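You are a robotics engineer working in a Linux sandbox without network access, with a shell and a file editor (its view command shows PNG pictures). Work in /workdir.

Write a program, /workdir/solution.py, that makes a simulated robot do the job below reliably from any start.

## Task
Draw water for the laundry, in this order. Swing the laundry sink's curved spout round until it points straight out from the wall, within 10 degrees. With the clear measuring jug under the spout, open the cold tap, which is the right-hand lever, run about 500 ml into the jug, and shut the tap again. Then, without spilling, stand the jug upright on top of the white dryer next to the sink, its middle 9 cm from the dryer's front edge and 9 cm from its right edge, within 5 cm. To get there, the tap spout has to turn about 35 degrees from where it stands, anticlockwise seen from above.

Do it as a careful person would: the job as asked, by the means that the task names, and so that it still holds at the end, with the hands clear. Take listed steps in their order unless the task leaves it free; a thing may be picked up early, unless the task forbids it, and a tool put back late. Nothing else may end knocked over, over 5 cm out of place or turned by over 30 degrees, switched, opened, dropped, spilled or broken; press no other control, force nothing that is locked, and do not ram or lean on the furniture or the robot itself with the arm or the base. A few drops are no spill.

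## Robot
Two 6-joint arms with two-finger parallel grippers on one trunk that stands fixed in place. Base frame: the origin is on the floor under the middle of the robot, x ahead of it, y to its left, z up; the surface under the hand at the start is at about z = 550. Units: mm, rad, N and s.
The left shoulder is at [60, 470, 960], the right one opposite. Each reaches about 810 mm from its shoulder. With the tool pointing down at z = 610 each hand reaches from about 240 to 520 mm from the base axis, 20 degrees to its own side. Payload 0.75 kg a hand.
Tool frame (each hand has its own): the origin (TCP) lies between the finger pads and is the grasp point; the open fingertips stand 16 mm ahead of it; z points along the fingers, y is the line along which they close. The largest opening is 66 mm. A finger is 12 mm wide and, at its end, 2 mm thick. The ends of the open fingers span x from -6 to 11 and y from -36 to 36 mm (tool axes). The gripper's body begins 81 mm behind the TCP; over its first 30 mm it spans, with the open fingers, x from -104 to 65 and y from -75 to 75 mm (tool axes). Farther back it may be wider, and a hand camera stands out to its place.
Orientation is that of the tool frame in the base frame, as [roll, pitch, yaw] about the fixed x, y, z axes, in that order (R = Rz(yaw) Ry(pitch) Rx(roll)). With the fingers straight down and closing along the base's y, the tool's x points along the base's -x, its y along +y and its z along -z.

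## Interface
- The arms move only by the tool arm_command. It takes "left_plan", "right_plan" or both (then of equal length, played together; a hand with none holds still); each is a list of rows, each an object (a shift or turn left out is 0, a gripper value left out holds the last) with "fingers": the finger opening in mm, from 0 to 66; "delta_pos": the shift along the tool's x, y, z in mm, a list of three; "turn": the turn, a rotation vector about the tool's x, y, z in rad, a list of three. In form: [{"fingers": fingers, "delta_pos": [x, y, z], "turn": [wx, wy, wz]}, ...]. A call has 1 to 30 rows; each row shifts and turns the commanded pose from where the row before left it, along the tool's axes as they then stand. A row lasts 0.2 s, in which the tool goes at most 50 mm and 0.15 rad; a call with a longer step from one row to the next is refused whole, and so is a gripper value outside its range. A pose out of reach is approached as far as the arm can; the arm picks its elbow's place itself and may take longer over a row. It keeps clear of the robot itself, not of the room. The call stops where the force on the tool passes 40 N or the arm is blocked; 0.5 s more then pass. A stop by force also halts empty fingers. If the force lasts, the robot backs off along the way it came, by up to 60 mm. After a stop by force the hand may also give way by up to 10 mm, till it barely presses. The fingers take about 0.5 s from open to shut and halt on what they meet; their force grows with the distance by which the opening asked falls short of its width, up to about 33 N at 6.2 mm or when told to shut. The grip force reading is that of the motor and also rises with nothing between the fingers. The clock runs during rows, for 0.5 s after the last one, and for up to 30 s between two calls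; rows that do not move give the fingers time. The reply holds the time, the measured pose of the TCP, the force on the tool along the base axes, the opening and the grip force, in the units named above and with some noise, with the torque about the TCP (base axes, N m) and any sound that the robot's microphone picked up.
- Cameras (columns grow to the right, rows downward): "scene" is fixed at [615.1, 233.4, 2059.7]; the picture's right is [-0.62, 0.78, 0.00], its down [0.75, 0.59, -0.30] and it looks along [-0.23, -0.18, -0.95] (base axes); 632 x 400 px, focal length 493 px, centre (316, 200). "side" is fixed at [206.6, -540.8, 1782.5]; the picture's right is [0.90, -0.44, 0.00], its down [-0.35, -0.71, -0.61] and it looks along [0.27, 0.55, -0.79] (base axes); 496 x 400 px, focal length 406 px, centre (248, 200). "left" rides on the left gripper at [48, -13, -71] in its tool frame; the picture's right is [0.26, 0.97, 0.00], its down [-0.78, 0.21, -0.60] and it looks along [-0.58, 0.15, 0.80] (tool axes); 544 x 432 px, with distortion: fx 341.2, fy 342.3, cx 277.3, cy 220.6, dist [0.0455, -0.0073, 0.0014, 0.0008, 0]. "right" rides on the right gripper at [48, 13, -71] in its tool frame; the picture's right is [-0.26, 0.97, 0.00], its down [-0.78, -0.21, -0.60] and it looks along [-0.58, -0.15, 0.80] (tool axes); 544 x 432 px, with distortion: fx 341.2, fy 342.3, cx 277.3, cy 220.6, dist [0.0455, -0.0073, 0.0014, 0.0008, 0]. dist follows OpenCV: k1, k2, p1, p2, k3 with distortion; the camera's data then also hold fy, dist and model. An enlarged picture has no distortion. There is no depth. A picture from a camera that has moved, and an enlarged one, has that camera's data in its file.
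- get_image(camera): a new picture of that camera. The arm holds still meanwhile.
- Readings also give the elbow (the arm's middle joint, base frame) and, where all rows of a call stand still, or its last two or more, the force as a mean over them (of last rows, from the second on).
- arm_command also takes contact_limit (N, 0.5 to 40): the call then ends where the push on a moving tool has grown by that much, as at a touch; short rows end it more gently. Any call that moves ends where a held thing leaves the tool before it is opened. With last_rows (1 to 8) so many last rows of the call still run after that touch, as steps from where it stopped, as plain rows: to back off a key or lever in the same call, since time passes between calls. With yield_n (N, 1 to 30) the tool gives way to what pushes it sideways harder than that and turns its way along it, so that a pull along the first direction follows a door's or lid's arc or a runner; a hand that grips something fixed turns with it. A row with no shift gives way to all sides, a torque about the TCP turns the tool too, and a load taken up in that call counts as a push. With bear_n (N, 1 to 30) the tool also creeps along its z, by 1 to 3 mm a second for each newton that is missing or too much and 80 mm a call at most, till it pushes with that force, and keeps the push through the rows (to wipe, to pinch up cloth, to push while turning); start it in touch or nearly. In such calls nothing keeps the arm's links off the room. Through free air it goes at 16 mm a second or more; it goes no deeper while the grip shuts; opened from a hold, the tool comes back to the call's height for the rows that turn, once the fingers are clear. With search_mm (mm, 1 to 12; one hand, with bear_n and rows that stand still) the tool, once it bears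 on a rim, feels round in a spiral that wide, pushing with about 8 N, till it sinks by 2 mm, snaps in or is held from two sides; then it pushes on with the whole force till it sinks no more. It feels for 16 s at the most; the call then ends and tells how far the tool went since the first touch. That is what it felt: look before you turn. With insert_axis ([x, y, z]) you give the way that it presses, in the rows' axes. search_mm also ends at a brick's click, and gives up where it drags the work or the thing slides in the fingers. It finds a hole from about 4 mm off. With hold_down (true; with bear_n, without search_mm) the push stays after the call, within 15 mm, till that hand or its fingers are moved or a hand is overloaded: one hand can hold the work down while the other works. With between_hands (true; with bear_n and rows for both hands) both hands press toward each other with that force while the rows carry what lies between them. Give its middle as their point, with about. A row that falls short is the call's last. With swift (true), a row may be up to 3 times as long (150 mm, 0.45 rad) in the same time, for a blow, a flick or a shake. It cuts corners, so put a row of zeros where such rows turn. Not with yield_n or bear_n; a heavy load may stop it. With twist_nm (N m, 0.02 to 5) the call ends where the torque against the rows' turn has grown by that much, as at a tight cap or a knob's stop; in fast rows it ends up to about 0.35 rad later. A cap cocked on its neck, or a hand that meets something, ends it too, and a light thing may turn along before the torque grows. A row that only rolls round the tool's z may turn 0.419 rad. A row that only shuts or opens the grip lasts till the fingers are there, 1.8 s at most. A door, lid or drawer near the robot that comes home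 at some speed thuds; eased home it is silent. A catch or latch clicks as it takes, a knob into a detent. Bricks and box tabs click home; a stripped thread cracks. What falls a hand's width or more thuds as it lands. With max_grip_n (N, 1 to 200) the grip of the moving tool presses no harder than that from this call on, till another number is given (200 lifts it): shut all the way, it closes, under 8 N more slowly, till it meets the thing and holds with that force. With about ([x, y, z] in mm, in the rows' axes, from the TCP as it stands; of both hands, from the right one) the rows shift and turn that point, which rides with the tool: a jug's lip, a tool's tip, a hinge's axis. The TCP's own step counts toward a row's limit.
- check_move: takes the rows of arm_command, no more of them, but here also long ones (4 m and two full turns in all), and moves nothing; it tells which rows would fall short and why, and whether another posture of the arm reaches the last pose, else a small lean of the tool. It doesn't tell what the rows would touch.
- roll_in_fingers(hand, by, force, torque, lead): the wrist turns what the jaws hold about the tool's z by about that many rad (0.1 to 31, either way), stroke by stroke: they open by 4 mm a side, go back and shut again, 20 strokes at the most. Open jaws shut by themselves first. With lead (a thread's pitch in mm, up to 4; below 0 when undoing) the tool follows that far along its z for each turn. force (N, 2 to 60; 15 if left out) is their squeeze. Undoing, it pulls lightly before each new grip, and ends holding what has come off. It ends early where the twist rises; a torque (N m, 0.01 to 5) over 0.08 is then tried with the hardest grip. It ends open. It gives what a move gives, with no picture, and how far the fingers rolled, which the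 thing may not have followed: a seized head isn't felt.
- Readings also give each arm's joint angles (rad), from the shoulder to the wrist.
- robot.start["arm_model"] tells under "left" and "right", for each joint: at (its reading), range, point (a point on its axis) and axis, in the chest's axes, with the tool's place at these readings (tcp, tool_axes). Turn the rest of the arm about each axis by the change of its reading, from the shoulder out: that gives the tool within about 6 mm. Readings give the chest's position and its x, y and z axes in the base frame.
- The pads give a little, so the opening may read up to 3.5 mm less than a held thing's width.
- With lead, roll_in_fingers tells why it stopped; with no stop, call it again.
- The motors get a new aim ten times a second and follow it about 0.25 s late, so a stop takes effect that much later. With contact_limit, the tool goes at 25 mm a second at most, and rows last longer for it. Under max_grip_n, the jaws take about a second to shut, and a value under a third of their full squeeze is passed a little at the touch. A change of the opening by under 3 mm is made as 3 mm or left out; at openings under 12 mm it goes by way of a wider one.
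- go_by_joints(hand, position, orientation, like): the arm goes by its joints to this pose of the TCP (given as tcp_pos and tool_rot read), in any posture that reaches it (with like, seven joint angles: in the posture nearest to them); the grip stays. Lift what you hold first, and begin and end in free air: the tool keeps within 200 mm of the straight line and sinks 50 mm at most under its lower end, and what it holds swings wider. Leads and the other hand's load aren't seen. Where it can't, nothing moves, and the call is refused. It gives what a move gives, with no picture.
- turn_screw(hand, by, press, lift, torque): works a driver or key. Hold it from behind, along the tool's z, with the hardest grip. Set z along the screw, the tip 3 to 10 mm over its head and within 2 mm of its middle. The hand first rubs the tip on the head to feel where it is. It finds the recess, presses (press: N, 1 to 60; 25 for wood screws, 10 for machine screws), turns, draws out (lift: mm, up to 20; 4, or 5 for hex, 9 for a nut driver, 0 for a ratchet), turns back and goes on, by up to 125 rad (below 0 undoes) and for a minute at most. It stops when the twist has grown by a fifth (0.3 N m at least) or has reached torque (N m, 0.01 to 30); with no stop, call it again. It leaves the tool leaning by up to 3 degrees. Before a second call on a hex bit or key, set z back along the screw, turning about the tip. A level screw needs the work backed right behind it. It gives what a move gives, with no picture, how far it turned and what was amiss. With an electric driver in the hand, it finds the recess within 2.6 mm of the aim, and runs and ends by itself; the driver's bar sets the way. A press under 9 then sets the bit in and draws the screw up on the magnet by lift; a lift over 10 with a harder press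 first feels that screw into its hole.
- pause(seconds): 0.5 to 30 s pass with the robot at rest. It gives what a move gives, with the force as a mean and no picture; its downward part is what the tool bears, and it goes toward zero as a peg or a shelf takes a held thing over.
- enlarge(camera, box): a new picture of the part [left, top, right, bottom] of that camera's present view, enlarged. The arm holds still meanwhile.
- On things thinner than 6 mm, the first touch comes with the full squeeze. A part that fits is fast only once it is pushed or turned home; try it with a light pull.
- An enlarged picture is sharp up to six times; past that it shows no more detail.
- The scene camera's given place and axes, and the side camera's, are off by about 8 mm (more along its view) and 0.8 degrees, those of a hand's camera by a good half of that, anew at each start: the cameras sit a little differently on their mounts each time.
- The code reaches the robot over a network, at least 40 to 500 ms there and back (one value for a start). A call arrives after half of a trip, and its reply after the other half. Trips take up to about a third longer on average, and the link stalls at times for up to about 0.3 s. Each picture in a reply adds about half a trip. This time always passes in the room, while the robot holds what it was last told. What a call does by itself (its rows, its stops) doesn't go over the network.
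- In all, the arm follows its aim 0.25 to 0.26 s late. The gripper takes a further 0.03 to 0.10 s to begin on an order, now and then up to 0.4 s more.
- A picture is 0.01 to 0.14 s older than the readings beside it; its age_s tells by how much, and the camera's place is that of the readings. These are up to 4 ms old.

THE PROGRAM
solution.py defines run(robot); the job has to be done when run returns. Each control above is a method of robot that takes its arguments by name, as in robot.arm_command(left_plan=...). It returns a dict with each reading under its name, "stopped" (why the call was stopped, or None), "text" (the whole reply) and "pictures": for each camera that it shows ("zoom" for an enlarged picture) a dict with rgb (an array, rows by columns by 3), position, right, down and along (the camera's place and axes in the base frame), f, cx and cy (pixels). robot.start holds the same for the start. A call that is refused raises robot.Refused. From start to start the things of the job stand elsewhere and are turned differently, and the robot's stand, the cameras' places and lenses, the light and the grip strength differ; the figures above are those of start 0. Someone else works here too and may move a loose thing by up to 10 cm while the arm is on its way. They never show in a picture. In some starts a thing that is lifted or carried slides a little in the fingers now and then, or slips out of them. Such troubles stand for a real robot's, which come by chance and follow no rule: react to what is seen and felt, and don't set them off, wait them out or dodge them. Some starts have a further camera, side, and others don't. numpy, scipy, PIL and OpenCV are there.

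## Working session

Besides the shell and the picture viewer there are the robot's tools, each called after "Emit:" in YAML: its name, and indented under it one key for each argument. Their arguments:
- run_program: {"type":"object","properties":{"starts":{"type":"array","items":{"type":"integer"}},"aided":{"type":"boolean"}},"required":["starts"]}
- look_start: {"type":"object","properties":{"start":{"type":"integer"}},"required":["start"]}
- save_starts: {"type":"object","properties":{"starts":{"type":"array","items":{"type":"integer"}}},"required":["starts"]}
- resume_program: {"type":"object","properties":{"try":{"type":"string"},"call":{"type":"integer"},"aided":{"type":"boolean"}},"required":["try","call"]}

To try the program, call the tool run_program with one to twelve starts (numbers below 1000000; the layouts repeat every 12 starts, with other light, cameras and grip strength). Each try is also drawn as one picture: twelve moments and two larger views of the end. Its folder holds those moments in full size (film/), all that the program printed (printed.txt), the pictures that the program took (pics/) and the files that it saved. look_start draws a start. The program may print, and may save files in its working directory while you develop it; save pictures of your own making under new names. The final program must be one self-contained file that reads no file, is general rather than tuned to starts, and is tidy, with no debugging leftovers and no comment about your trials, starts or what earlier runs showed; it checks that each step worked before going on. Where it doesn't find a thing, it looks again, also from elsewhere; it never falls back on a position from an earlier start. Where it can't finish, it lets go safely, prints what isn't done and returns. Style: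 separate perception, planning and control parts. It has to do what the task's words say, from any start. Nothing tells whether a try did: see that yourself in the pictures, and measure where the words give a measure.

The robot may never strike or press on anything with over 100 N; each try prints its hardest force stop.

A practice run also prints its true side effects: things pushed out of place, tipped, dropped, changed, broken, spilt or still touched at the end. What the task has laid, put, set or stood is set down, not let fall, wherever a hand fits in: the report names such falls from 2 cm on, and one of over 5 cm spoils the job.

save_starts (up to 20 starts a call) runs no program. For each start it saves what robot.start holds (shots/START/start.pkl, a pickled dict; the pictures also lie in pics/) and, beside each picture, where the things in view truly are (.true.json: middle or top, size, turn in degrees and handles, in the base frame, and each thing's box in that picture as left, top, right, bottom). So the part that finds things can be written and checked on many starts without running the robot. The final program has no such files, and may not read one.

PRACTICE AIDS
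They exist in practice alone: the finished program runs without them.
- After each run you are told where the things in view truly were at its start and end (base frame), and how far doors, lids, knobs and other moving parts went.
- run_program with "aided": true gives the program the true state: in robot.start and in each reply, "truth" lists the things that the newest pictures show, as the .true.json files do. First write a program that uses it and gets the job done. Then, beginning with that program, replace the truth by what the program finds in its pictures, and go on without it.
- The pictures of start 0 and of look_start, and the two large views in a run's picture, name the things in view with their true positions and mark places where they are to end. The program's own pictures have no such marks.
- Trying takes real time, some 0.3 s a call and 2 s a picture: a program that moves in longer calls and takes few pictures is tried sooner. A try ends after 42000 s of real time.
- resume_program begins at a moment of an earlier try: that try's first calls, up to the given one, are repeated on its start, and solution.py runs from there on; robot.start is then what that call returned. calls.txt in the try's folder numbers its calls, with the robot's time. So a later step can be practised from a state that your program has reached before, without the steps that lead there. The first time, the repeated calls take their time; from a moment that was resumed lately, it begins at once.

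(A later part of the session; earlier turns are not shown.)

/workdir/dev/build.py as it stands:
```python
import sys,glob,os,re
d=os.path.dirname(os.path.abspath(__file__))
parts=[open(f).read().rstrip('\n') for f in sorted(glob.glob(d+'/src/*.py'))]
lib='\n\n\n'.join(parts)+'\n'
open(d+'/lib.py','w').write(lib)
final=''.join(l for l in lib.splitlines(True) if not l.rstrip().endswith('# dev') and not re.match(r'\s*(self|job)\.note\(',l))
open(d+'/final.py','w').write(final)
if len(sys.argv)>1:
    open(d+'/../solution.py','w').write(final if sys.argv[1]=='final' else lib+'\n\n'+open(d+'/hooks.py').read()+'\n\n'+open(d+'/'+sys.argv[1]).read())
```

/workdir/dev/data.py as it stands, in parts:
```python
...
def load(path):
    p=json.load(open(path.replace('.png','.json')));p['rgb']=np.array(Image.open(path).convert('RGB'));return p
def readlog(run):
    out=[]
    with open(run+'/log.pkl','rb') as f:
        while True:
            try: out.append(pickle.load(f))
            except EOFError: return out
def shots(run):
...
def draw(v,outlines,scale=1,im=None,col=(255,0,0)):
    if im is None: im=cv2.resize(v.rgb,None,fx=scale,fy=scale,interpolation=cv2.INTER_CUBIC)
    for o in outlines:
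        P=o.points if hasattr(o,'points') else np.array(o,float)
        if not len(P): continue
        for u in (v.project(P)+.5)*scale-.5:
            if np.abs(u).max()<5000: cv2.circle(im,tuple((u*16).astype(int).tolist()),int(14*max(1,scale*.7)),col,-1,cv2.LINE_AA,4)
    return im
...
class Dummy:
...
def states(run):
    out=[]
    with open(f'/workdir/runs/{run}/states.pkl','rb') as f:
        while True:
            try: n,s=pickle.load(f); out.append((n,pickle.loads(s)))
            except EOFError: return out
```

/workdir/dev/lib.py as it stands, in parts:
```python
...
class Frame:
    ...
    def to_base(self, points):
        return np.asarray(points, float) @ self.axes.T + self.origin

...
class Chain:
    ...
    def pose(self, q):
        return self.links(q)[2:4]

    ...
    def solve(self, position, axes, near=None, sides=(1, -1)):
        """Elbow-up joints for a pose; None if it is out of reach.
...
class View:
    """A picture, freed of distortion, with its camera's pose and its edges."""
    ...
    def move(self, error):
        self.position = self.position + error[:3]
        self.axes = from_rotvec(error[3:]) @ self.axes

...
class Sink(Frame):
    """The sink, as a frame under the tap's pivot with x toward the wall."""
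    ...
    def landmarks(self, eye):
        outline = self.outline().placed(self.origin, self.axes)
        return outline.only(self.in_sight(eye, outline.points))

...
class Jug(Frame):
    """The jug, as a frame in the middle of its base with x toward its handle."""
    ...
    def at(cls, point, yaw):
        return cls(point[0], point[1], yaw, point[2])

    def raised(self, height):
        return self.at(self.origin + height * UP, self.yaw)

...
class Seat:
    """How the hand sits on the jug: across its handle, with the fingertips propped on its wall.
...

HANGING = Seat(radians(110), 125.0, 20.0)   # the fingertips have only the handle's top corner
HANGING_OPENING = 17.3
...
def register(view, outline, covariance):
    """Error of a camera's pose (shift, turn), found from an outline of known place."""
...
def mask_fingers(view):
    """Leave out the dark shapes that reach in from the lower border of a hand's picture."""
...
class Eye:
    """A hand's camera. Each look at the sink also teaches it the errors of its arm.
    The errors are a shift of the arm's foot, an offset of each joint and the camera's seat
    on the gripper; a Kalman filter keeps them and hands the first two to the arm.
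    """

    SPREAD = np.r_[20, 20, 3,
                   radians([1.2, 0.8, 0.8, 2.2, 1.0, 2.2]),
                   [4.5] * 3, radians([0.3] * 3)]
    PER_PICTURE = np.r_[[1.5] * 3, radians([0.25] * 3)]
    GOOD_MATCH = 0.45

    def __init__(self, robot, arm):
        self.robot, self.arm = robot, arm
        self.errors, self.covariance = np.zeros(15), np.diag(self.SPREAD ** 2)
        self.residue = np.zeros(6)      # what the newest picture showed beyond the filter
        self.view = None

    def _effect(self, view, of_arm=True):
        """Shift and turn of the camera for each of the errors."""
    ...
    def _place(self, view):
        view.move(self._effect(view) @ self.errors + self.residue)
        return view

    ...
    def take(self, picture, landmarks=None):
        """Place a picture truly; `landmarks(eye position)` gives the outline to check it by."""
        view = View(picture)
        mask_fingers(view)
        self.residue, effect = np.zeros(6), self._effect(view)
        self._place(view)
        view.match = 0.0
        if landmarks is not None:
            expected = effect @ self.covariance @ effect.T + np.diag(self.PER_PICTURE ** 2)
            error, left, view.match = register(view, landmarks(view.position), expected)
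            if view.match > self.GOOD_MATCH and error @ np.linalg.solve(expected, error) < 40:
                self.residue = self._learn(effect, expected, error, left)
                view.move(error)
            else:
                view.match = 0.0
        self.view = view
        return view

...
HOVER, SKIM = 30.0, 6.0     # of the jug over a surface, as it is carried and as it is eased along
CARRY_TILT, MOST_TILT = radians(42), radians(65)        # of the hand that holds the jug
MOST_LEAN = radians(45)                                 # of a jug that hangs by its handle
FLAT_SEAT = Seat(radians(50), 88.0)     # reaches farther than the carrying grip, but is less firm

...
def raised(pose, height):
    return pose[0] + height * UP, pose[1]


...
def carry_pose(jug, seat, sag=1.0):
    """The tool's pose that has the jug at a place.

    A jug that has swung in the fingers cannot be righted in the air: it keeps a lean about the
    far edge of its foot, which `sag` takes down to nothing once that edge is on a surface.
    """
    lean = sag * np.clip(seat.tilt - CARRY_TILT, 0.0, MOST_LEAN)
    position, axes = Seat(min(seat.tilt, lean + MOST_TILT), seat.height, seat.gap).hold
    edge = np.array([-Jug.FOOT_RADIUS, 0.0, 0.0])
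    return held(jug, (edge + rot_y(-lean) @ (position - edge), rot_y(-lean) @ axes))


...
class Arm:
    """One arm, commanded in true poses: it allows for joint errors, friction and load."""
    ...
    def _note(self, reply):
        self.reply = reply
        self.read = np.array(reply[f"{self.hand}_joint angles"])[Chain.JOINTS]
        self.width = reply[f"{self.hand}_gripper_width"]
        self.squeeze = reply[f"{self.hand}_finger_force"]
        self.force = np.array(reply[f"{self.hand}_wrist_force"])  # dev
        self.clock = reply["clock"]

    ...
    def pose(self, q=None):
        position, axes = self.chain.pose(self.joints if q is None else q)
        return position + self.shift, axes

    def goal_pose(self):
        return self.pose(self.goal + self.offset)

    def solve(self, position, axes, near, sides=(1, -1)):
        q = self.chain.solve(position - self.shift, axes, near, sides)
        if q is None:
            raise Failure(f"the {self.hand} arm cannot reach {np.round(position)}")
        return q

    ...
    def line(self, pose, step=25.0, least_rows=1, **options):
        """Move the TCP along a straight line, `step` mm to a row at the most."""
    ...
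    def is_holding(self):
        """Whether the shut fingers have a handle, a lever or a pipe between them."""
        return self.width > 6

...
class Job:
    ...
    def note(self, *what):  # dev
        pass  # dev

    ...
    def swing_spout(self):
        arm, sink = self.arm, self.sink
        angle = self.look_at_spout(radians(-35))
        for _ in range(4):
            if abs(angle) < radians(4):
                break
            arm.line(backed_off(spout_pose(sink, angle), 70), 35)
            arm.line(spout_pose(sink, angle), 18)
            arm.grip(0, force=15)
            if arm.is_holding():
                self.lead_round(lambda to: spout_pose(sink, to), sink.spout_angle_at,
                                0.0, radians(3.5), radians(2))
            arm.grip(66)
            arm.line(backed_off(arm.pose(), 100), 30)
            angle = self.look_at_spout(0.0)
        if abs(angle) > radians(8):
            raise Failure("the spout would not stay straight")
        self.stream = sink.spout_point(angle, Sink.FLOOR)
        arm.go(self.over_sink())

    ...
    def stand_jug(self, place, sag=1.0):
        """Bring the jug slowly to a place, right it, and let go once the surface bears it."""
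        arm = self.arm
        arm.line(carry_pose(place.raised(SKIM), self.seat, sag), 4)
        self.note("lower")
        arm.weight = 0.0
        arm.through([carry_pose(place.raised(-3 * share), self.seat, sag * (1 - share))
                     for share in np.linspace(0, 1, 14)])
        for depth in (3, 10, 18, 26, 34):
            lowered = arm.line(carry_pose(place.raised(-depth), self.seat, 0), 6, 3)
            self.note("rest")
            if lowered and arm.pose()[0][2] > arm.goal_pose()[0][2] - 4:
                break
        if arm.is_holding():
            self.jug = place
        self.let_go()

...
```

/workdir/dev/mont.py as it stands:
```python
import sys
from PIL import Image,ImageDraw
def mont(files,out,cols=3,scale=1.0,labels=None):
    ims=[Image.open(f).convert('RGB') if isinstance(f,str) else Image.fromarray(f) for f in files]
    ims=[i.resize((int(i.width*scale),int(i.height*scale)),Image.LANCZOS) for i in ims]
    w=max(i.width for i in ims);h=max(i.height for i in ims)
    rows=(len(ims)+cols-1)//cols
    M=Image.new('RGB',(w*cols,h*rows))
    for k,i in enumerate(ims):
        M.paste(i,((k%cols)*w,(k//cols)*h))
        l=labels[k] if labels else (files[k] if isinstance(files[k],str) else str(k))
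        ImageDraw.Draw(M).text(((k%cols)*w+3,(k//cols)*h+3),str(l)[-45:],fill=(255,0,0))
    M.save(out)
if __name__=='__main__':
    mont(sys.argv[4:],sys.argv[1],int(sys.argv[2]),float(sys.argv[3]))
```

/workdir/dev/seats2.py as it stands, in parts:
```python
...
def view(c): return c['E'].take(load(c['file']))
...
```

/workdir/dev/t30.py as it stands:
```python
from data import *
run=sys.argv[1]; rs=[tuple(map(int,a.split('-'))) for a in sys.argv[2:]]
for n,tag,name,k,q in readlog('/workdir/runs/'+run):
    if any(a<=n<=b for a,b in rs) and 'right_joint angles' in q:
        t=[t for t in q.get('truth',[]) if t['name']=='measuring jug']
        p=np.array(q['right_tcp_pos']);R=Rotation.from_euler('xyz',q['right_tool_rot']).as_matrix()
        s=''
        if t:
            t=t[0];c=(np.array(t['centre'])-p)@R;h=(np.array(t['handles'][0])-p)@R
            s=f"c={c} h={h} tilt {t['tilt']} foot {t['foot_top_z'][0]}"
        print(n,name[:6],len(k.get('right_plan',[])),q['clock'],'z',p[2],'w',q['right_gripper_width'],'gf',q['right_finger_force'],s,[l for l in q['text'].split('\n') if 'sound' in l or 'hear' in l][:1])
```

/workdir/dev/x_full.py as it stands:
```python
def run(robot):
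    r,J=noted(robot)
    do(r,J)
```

```bash
cd /workdir; grep -n " left " runs/039_start13/notes.txt; tail -22 runs/039_start13/notes.txt | cut -c1-190; cd dev; python3 - <<'E'
from data import *
for n,tag,name,k,q in readlog('/workdir/runs/039_start13'):
    if n>257 or (name=='go_by_joints' and k['hand']=='left'): print(n,name,k.get('hand',k.get('camera','')),q.get('stopped'),q.get('left_tcp_pos'),np.degrees(q['left_joint angles']).round() if 'left_joint angles' in q else '')
E
```

```text
7: 30.8 #21 left 0.70
8: 33.1 #23 left 0.56
73:193.1 #171 left 0.69
74:195.1 #173 left 0.58
90:246.9 #213 left 0.69
91:248.9 #215 left 0.55
113:302.8 #261 left 0.54
114:304.7 #263 left 0.00
115:306.2 #265 left 0.00
248.9 #222 water 483.84 true -0.0
248.9 #223 water 483.84 true -0.0
248.9 #224 water 488.10 true -0.0
248.9 #227 jug [-190.9   -7.5] yaw -139 0.58 true [-194.7   -9.3] yaw -140 tilt 0
248.9 #230 jug [-191.4   -8. ] yaw -140 0.67 true [-194.7   -9.3] yaw -140 tilt 0
261.9 #233 jug [-191.2   -7.7] yaw -139 0.63 true [-194.7   -9.3] yaw -140 tilt 0
274.2 #241 lifted tilt 1 seat 33.7 foot 568.0 tool 33.4 | e=[-5.6 -1.  -2.9] F=[ 13.   4. -24.] w=13.0 q=[17, 57, 94, 99, 15, -116]
274.2 #242 seat 34.63 62.11 0.31 tilt 1 seat 33.7 foot 568.0 tool 33.4 | e=[-5.6 -1.  -2.9] F=[ 13.   4. -24.] w=13.0 q=[17, 57, 94, 99, 15, -116]
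275.8 #244 seat 34.92 62.55 0.34 tilt 0 seat 34.4 foot 595.0 tool 34.1 | e=[-2.9  0.2 -2.3] F=[ 12.   5. -24.] w=13.0 q=[17, 53, 95, 92, 15, -110]
277.4 #246 seat 34.83 62.42 0.35 tilt 0 seat 34.0 foot 621.0 tool 34.4 | e=[-3.2 -0.9 -2.1] F=[ 13.   4. -23.] w=13.0 q=[16, 49, 98, 85, 15, -102]
280.7 #248 seat 110.00 125.00 0.35 tilt 16 seat 51.4 foot 543.0 tool 34.8 | e=[-1.1 -1.   1.8] F=[ 15.   6. -20.] w=21.9 q=[16, 45, 99, 74, 16, -92]
282.8 #249 seat 110.00 125.00 0.35 tilt 24 seat 89.2 foot 582.0 tool 65.6 | e=[ 0.2  0.8 10.1] F=[-13.  -6.   5.] w=21.8 q=[25, 48, 102, 159, 39, -168]
284.9 #250 lower tilt 27 seat 93.5 foot 554.0 tool 65.8 | e=[ 2.1  1.7 10.6] F=[-12.  -6.   7.] w=21.6 q=[25, 52, 100, 160, 41, -169]
289.0 #252 rest tilt 2 seat 58.8 foot 548.0 tool 61.3 | e=[0. 0. 0.] F=[ 4.  5. 14.] w=21.8 q=[19, 54, 118, 158, 55, -175]
290.1 #253 rest tilt 3 seat 57.9 foot 547.0 tool 61.2 | e=[0. 0. 0.] F=[-2.  4. 27.] w=21.8 q=[19, 54, 118, 158, 55, -175]
291.4 #254 rest tilt 6 seat 54.2 foot 544.0 tool 59.6 | e=[0. 0. 0.] F=[ 2. -1. -3.] w=21.8 q=[18, 54, 118, 157, 54, -175]
292.6 #255 rest tilt 4 seat 56.1 foot 545.0 tool 60.1 | e=[0. 0. 0.] F=[-11.  -1.  20.] w=21.8 q=[18, 54, 117, 157, 54, -175]
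293.9 #256 rest tilt 3 seat 58.3 foot 547.0 tool 60.8 | e=[0. 0. 0.] F=[-17.  -0.  35.] w=21.8 q=[18, 55, 116, 156, 54, -175]
295.2 #257 released tilt 0 seat 57.8 foot 550.0 tool 57.5 | e=[ -8.5 -15.7 -26.3] F=[-1. -1.  8.] w=65.8 q=[17, 58, 116, 156, 54, -175]
302.8 #261 left 0.54
304.7 #263 left 0.00
306.2 #265 left 0.00
20 go_by_joints left None [366.8, 80.6, 1106.3] [52. 19.  0. 56.  0. 90.  0.]
22 go_by_joints left None [420.8, 15.2, 939.5] [52. 29.  0. 75. -2. 48.  1.]
155 go_by_joints left None [369.7, 79.1, 1103.6] [52. 19.  0. 56. -2. 89.  2.]
156 go_by_joints left None [303.2, 478.9, 1199.0] [ -0. -16.   0.  80.  -2. 116.   0.]
170 go_by_joints left None [369.1, 79.8, 1104.9] [52. 19.  0. 56. -2. 89.  2.]
172 go_by_joints left None [416.3, 12.3, 939.3] [53. 29.  0. 76. -2. 47.  2.]
197 go_by_joints left None [369.3, 77.7, 1102.5] [53. 20.  0. 56. -2. 90.  2.]
198 go_by_joints left None [303.8, 480.2, 1198.9] [ -1. -16.   0.  80.  -3. 116.   0.]
212 go_by_joints left None [368.6, 78.9, 1104.8] [53. 19.  0. 56. -2. 89.  2.]
214 go_by_joints left None [415.4, 11.1, 939.1] [53. 29.  0. 76. -2. 48.  2.]
239 go_by_joints left None [368.7, 77.8, 1102.0] [53. 19.  0. 57. -2. 89.  2.]
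240 go_by_joints left None [304.1, 480.4, 1198.9] [ -1. -16.   0.  80.  -3. 116.   0.]
258 arm_command  None [301.0, 481.5, 1198.9] [ -1. -16.   0.  80.  -3. 116.   0.]
259 go_by_joints right None [301.0, 481.5, 1198.9] [ -1. -16.   0.  80.  -3. 116.   0.]
260 go_by_joints left None [368.3, 78.2, 1104.5] [53. 19.  0. 56. -3. 89.  2.]
261 get_image left None None 
262 go_by_joints left None [414.8, 10.3, 939.2] [53. 29.  0. 76. -2. 48.  2.]
263 get_image left None None 
264 go_by_joints left None [405.4, 25.4, 966.9] [53. 28.  0. 71. -2. 60.  2.]
265 get_image left None None 
```

```bash
cd /workdir/dev; cat > t35.py <<'E'
from data import *
run='039_start13'; st,S=shots('/workdir/runs/'+run); ST=states(run); r=Dummy(st); ims=[];labs=[]
for s in S:
    if s['cam']=='left' and not s['zoom'] and s['n']>200:
        state=[x for n,x in ST if n<s['n']][-1]; A=Arm(r,'left');E=Eye(r,A);A.__dict__.update(state['left']);E.__dict__.update(state['left_eye']);A._note(s['read'])
        k=state['job']['sink']; sink=Sink(k[2][0],k[2][1],k[3])
        v=View(load(s['file'])); mask_fingers(v); E.residue=np.zeros(6); eff=E._effect(v); E._place(v)
        exp=eff@E.covariance@eff.T+np.diag(E.PER_PICTURE**2); err,left,m=register(v,sink.landmarks(v.position),exp)
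        print(s['n'],'match %.2f'%m,'maha %.1f'%(err@np.linalg.solve(exp,err)),err[:3],np.degrees(err[3:]).round(2).tolist()); v.move(err)
        ims.append(draw(v,[sink.landmarks(v.position)])); labs.append(str(s['n']))
mont(ims[1:],'m.png',4,0.65,labs[1:])
E
python3 t35.py
```

```text
213 match 0.69 maha 0.1 [-0.1 -0.5  0.2] [-0.02, 0.03, -0.01]
215 match 0.55 maha 0.2 [0.6 0.5 0.2] [0.02, 0.03, 0.06]
261 match 0.54 maha 0.1 [-0.2 -0.4  0.2] [-0.02, 0.03, -0.02]
263 match 0.42 maha 0.3 [0.3 0.5 0.1] [0.05, -0.07, -0.05]
265 match 0.42 maha 0.0 [-0.1  0.2  0.1] [0.0, -0.02, -0.01]
```

View /workdir/dev/m.png

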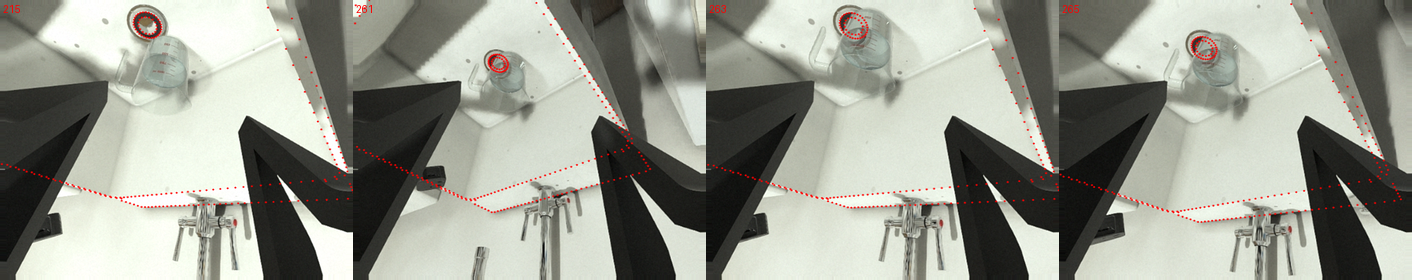

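```bash
cd /workdir/dev; cat > ed.py <<'E'
def sub(s,a,b):
    assert s.count(a)==1,(s.count(a),a)
    return s.replace(a,b)
def between(s,a,b,new):
    i=s.index(a); j=s.index(b,i) if b else len(s)
    return s[:i]+new+s[j:]
class F:
    def __init__(s,n):
        import glob; s.p=glob.glob('/workdir/dev/src/'+n+'*')[0]
    def __enter__(s): s.s=open(s.p).read(); return s
    def sub(s,a,b): s.s=sub(s.s,a,b)
    def between(s,a,b,new): s.s=between(s.s,a,b,new)
    def __exit__(s,t,*a):
        if t is None: open(s.p,'w').write(s.s)
E
python3 - <<'E'
from ed import *
with F('40') as f:
    f.sub("    GOOD_MATCH = 0.45\n","    GOOD_MATCH, FAIR_MATCH = 0.45, 0.3      # the latter will do if it brings no surprise\n")
    f.sub('''            if view.match > self.GOOD_MATCH and error @ np.linalg.solve(expected, error) < 40:
''','''            as_expected = np.all(np.abs(error) < 2 * self.PER_PICTURE)
            if (view.match > (self.FAIR_MATCH if as_expected else self.GOOD_MATCH)
                    and error @ np.linalg.solve(expected, error) < 40):
''')
with F('45') as f:
    f.between("CARRY_TILT, MOST_TILT","FLAT_SEAT","CARRY_TILT, HANGING_TILT = radians(42), radians(60)     # of the hand that holds the jug\nHANGING_LEAN = radians(45)                              # of the jug\n")
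    f.between("    lean = sag * np.clip","    edge = ",'''    if seat is HANGING:
        lean = sag * HANGING_LEAN
        seat = Seat(lean + min(CARRY_TILT + 0.6 * lean, HANGING_TILT), seat.height, seat.gap)
    else:
        lean = sag * max(seat.tilt - CARRY_TILT, 0.0)
    position, axes = seat.hold
''')
with F('30') as f:
    f.sub("HANGING = Seat(radians(110), 125.0, 20.0)","HANGING = Seat(radians(105), 125.0, 20.0)")
with F('60') as f:
    f.between("        for depth in (3, 10, 18, 26, 34):","        if arm.is_holding():\n            self.jug = place",'''        depth = 3
        for _ in range(6):
            if arm.line(carry_pose(place.raised(-depth), self.seat, 0), 6, 3):
                self.note("rest")
                if arm.pose()[0][2] > arm.goal_pose()[0][2] - 4:
                    break
                depth += 7
''')
E
echo '[[3,20,0],[4,20,0],[5,20,0],[6,19,0],[5,18,0],[4,21,1]]' > exp.json; python3 build.py x_fault.py
```

```text
(no output)
```

Emit:
run_program:
  starts: [13]
  aided: true

```text
start 13: the program ran to its end; ended at 630 s after 568 calls; force stops 5, the hardest at 48 N; side effects: measuring jug was dropped, not set down; measuring jug was let fall 12 cm into its place; picture: runs/040_start13/film.png
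truly, at the start (base frame, mm): tap spout middle [733.0, -175.0, 1130.0], turned to -35.0 degrees (shut 0.0, open 60.0); measuring jug middle [596.0, -230.0, 622.0], turned 1.0 degrees; tumble dryer top top [535.0, 460.0, 850.0], turned -90.0 degrees; tumble dryer program dial middle [236.0, 465.0, 776.0], turned to 0.0 degrees (shut 0.0, open 315.0); lint roller middle [614.0, 320.0, 1446.0], turned -96.0 degrees; hand towel middle [552.0, 598.0, 861.0], its own corners [[401.0, 700.0, 853.0], [399.0, 693.0, 859.0], [397.0, 685.0, 864.0], [415.0, 699.0, 870.0]], 26% lying open
truly, at the end (base frame, mm): tap spout middle [719.0, -223.0, 1130.0], turned to 1.9 degrees (shut 0.0, open 60.0); measuring jug middle [527.0, -222.0, 622.0], turned -143.0 degrees; tumble dryer top top [535.0, 460.0, 850.0], turned -90.0 degrees; cold tap middle [797.0, -284.0, 931.0], turned to -0.0 degrees (shut 0.0, open 85.0); hot tap middle [797.0, -156.0, 931.0], turned to 0.0 degrees (shut 0.0, open 85.0); tumble dryer program dial middle [236.0, 465.0, 776.0], turned to 0.0 degrees (shut 0.0, open 315.0); hand towel middle [552.0, 598.0, 861.0], its own corners [[401.0, 700.0, 853.0], [399.0, 693.0, 859.0], [397.0, 685.0, 864.0], [415.0, 699.0, 870.0]], 26% lying open; lint roller middle [614.0, 320.0, 1446.0], turned -96.0 degrees
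truly, parts that move: tap spout turns from 0 (shut) to 60 (open) degrees: -35 at the start, -35 to 1.9 on the way, 1.9 at the end; tumble dryer program dial turns from 0 (shut) to 315 (open) degrees: 0 at the start, 0 to 0 on the way, 0 at the end; hot tap turns from 0 (shut) to 85 (open) degrees: 0 at the start, 0 to 0 on the way, 0 at the end; cold tap turns from 0 (shut) to 85 (open) degrees: 0 at the start, 0 to 28.4 on the way, -0 at the end
STOP 72 lead stopped in row 8 (right hand): the force on the tool passed its limit at 40 N (the readings are from after the stop); the commanded pose is now the measured one
STOP 121 lever stopped in row 7 (right hand): the force on the tool passed its limit at 40 N (the readings are from after the stop); the commanded pose is now the measured one
The jug slipped out of the fingers.
STOP 342 lead stopped in row 5 (right hand): the force on the tool passed its limit at 40 N (the readings are from after the stop); the commanded pose is now the measured one
STOP 520 lever stopped in row 7 (right hand): the force on the tool passed its limit at 40 N (the readings are from after the stop); the commanded pose is now the measured one
STOP 560 seat stopped in row 1 (right hand): the force on the tool passed its limit at 48 N (the readings are from after the stop); the commanded pose is now the measured one
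```

```bash
cd /workdir; cat runs/040*/exp.txt
```

```text
case 3 20 0
  fault #151 165s lean 7 foot 546 at [-198.   -7.] yaw -134 w=21.8 seat 31/64 
  seat #152 166s lean 22 foot 540 at [-213.  -19.] yaw -134 w=21.8 seat 105/125 
  lower #153 172s lean 23 foot 550 at [-206.  -19.] yaw -134 w=21.8 seat 105/125 
  rest #155 177s lean 0 foot 550 at [-222.  -33.] yaw -134 w=21.8 seat 105/125 
  released #156 179s lean 0 foot 550 at [-222.  -33.] yaw -134 w=65.8 seat - 
  end #157 181s lean 0 foot 550 at [-222.  -33.] yaw -134 w=65.8 seat - 
  left 505 ml
case 4 20 0
  fault #196 220s lean 43 foot 533 at [-251.  -61.] yaw -134 w=21.8 seat 35/63 
  seat #197 221s lean 44 foot 550 at [-256.  -63.] yaw -134 w=21.8 seat 105/125 
  seat #198 222s lean 20 foot 600 at [-193.   75.] yaw -140 w=21.8 seat 105/125 
  lower #199 225s lean 25 foot 569 at [-197.   71.] yaw -140 w=21.6 seat 105/125 
  rest #201 229s lean 0 foot 550 at [-270.   10.] yaw -140 w=21.6 seat 105/125 
  released #202 231s lean 0 foot 550 at [-270.   10.] yaw -140 w=65.9 seat - 
  end #203 232s lean 0 foot 550 at [-270.   10.] yaw -140 w=65.9 seat - 
  left 484 ml
case 5 20 0
  fault #260 295s lean 6 foot 546 at [-279.   15.] yaw 129 w=0.0 seat 31/70 
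  released #262 299s lean 10 foot 543 at [-242.   -7.] yaw 161 w=65.8 seat - 
  end #263 301s lean 6 foot 544 at [-274.  -19.] yaw 1 w=65.8 seat - 
  left 463 ml
case 6 19 0
  end #386 435s lean 0 foot 550 at [-199.   -9.] yaw -144 w=65.9 seat - 
  left 501 ml
case 5 18 0
  fault #427 476s lean 48 foot 552 at [-228.  -27.] yaw -144 w=18.4 seat 35/61 
  seat #428 479s lean 47 foot 659 at [-364.  -85.] yaw -144 w=18.4 seat 105/125 
  seat #429 482s lean 22 foot 609 at [-179.   84.] yaw -141 w=18.4 seat 105/125 
  lower #430 484s lean 54 foot 555 at [-214.   53.] yaw -142 w=18.4 seat 105/125 
  rest #432 489s lean 37 foot 534 at [-273.   -3.] yaw -138 w=17.0 seat 105/125 
  released #433 490s lean 27 foot 534 at [-281.  -19.] yaw -135 w=65.9 seat - 
  end #434 492s lean 5 foot 544 at [-275.  -12.] yaw -5 w=65.9 seat - 
  left 165 ml
case 4 21 1
  fault #560 615s lean 43 foot 527 at [-217.  -52.] yaw -138 w=21.8 seat 33/61 STOP
  seat #562 618s lean 42 foot 537 at [-222.  -46.] yaw -137 w=21.4 seat 105/125 
  seat #563 619s lean 29 foot 585 at [-189.   59.] yaw -141 w=21.1 seat 105/125 
  lower #564 622s lean 28 foot 561 at [-189.   61.] yaw -141 w=21.0 seat 105/125 
  rest #566 626s lean 4 foot 548 at [-264.    6.] yaw -139 w=20.8 seat 105/125 
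  released #567 628s lean 0 foot 550 at [-265.    3.] yaw -143 w=65.9 seat - 
  end #568 630s lean 0 foot 550 at [-265.    3.] yaw -143 w=65.9 seat - 
```

```bash
cd /workdir; grep -E "#(42[6-9]|43[0-4]|19[6-9]|20[0-3]) " runs/040_start13/notes.txt | cut -c1-200; cd dev; python3 t30.py 040_start13 427-434 196-202; grep -E "#3[678][0-9] " ../runs/040_start13/notes.txt | grep -v " jug " | cut -c1-150
```

```text
220.6 #197 seat 105.00 125.00 0.33 tilt 44 seat 78.7 foot 550.0 tool 34.7 | e=[-0.7  1.  -0. ] F=[ 12.   2. -18.] w=21.8 q=[13, 39, 105, 72, 21, -97]
222.5 #198 seat 105.00 125.00 0.33 tilt 20 seat 80.6 foot 600.0 tool 61.1 | e=[ 0.7  2.5 10.6] F=[-12.  -7.   4.] w=21.8 q=[25, 46, 101, 156, 32, -164]
224.6 #199 lower tilt 25 seat 86.6 foot 569.0 tool 61.3 | e=[ 2.5  3.8 10.8] F=[-12.  -5.   5.] w=21.6 q=[25, 50, 99, 157, 34, -166]
229.3 #201 rest tilt 0 seat 42.6 foot 550.0 tool 43.0 | e=[2.3 2.2 5.2] F=[4. 3. 5.] w=21.6 q=[21, 46, 118, 154, 30, -169]
230.6 #202 released tilt 0 seat 42.4 foot 550.0 tool 42.1 | e=[-0.5  0.2  1.8] F=[4. 3. 3.] w=65.9 q=[21, 47, 118, 154, 29, -169]
474.6 #426 seat 34.51 60.90 0.33 tilt 1 seat 34.9 foot 668.0 tool 33.9 | e=[-2.8 -2.  -3.2] F=[ 14.   4. -21.] w=13.0 q=[18, 42, 100, 60, 14, -72]
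479.2 #428 seat 105.00 125.00 0.33 tilt 47 seat 82.1 foot 659.0 tool 35.6 | e=[1.4 3.1 6.5] F=[ 14.   6. -11.] w=18.4 q=[16, 5, 135, 66, 15, -80]
482.3 #429 seat 105.00 125.00 0.33 tilt 22 seat 82.5 foot 609.0 tool 61.4 | e=[ 2.7  3.2 13. ] F=[-12.  -6.   6.] w=18.4 q=[25, 46, 101, 155, 32, -164]
484.4 #430 lower tilt 54 seat 114.9 foot 555.0 tool 61.6 | e=[ 4.8  4.5 13.6] F=[-12.  -6.   8.] w=18.4 q=[25, 50, 99, 157, 34, -165]
489.1 #432 rest tilt 37 seat 84.9 foot 534.0 tool 47.7 | e=[24.1  7.4 36. ] F=[ 1. -3. 31.] w=17.0 q=[21, 44, 117, 154, 31, -168]
490.5 #433 released tilt 27 seat 68.6 foot 534.0 tool 42.1 | e=[ 0.8 -2.5  1.2] F=[1. 0. 3.] w=65.9 q=[21, 47, 118, 154, 30, -169]
196 arm_co 2 219.6 z 735.9 w 21.8 gf 31.5 c=[53.   2.3 72.9] h=[59.7  3.4 -7.4] tilt 43 foot 533.0 []
197 arm_co 2 220.6 z 752.7 w 21.8 gf 30.9 c=[52.2  1.3 73.1] h=[59.5  2.7 -6.9] tilt 44 foot 550.0 []
198 arm_co 6 222.5 z 782.2 w 21.8 gf 31.2 c=[58.5 11.6 68.8] h=[ 61.6  10.2 -11.8] tilt 20 foot 600.0 []
199 arm_co 7 224.6 z 758.3 w 21.6 gf 30.8 c=[64.9 10.7 63.3] h=[ 59.6   9.9 -16.7] tilt 25 foot 569.0 []
200 arm_co 14 228.0 z 692.9 w 21.6 gf 30.4 c=[10.7 11.7 88. ] h=[62.3  9.2 27.1] tilt 0 foot 550.0 []
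201 arm_co 3 229.3 z 692.9 w 21.6 gf 31.0 c=[10.6 11.7 88.2] h=[62.6  8.5 26.8] tilt 0 foot 550.0 []
202 arm_co 2 230.6 z 689.3 w 65.9 gf 0.0 c=[ 4.7 11.5 88.9] h=[56.6  8.9 28.2] tilt 0 foot 550.0 []
427 arm_co 2 476.5 z 752.1 w 18.4 gf 30.9 c=[37.4 -1.  79.9] h=[42.   1.4 -0.3] tilt 48 foot 552.0 []
428 arm_co 10 479.2 z 859.1 w 18.4 gf 31.0 c=[38.4 -2.3 79.6] h=[42.1  0.8 -1.6] tilt 47 foot 659.0 []
429 arm_co 12 482.3 z 784.8 w 18.4 gf 30.9 c=[47.5 10.5 77.3] h=[47.8 10.1 -3.7] tilt 22 foot 609.0 []
430 arm_co 7 484.4 z 761.5 w 18.4 gf 30.8 c=[83.7  7.4 39.9] h=[ 40.4   9.3 -28.2] tilt 54 foot 555.0 []
431 arm_co 14 487.8 z 724.9 w 17.1 gf 31.2 c=[45.4 13.4 68.8] h=[ 41.6  10.3 -12.1] tilt 38 foot 534.0 []
432 arm_co 3 489.1 z 724.6 w 17.0 gf 31.0 c=[45.5 14.4 68.2] h=[ 42.   10.3 -11.4] tilt 37 foot 534.0 []
433 arm_co 2 490.5 z 689.1 w 65.9 gf 0.1 c=[10.1 -0.4 54.4] h=[ 28.9  -9.8 -22.6] tilt 27 foot 534.0 []
434 arm_co 6 492.4 z 774.8 w 65.9 gf 0.1 c=[ 58.6  -3.9 152.1] h=[ 14.9 -58.5 191.6] tilt 5 foot 544.0 []
399.5 #361 water 496.60 true -0.0
399.5 #362 water 505.32 true -0.0
399.5 #363 water 496.60 true -0.0
425.4 #380 lifted tilt 1 seat 34.1 foot 550.0 tool 33.7 | e=[-1.9  0.6  0.3] F=[ 10.   3. -22.] w=13.1 q=[18, 56, 95, 112, 12, -124]
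425.4 #381 seat 34.05 84.33 0.34 tilt 1 seat 34.0 foot 549.0 tool 33.7 | e=[-1.9  0.6  0.3] F=[ 10.   3. -22.] w=13.1 q=[18, 56, 95, 112, 12, -124]
427.0 #382 lower tilt 1 seat 33.7 foot 549.0 tool 33.5 | e=[-4.5 -1.1 -3.4] F=[ 13.   4. -23.] w=13.1 q=[18, 56, 96, 114, 12, -126]
431.8 #384 rest tilt 0 seat 34.0 foot 550.0 tool 34.4 | e=[0.1 1.4 3.9] F=[-9. -4. 14.] w=13.1 q=[18, 57, 95, 117, 12, -130]
433.2 #385 released tilt 0 seat 34.5 foot 550.0 tool 34.2 | e=[0.1 1.3 2.1] F=[-10.  -4.   9.] w=65.9 q=[18, 57, 94, 116, 12, -129]
439.5 #389 left 0.68
```

```bash
cd /workdir/dev; python3 - <<'E'
from ed import *
with F('60') as f:
    f.between("        depth = 3\n","        if arm.is_holding():\n            self.jug = place",'''        depth = 3
        for _ in range(6):
            if not arm.line(carry_pose(place.raised(-depth), self.seat, 0), 6, 3):
                continue
            self.note("rest")
            above = arm.pose()[0][2] - arm.goal_pose()[0][2]
            if above < -4:                                  # the hand still bears the jug
                depth += 7
            elif above > 18 and self.seat is HANGING:       # it still leans, and props the hand
                place = Jug.at(place.to_base([20, 0, 0]), place.yaw)
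            else:
                break
''')
E
python3 build.py x_full.py
```

```text
(no output)
```

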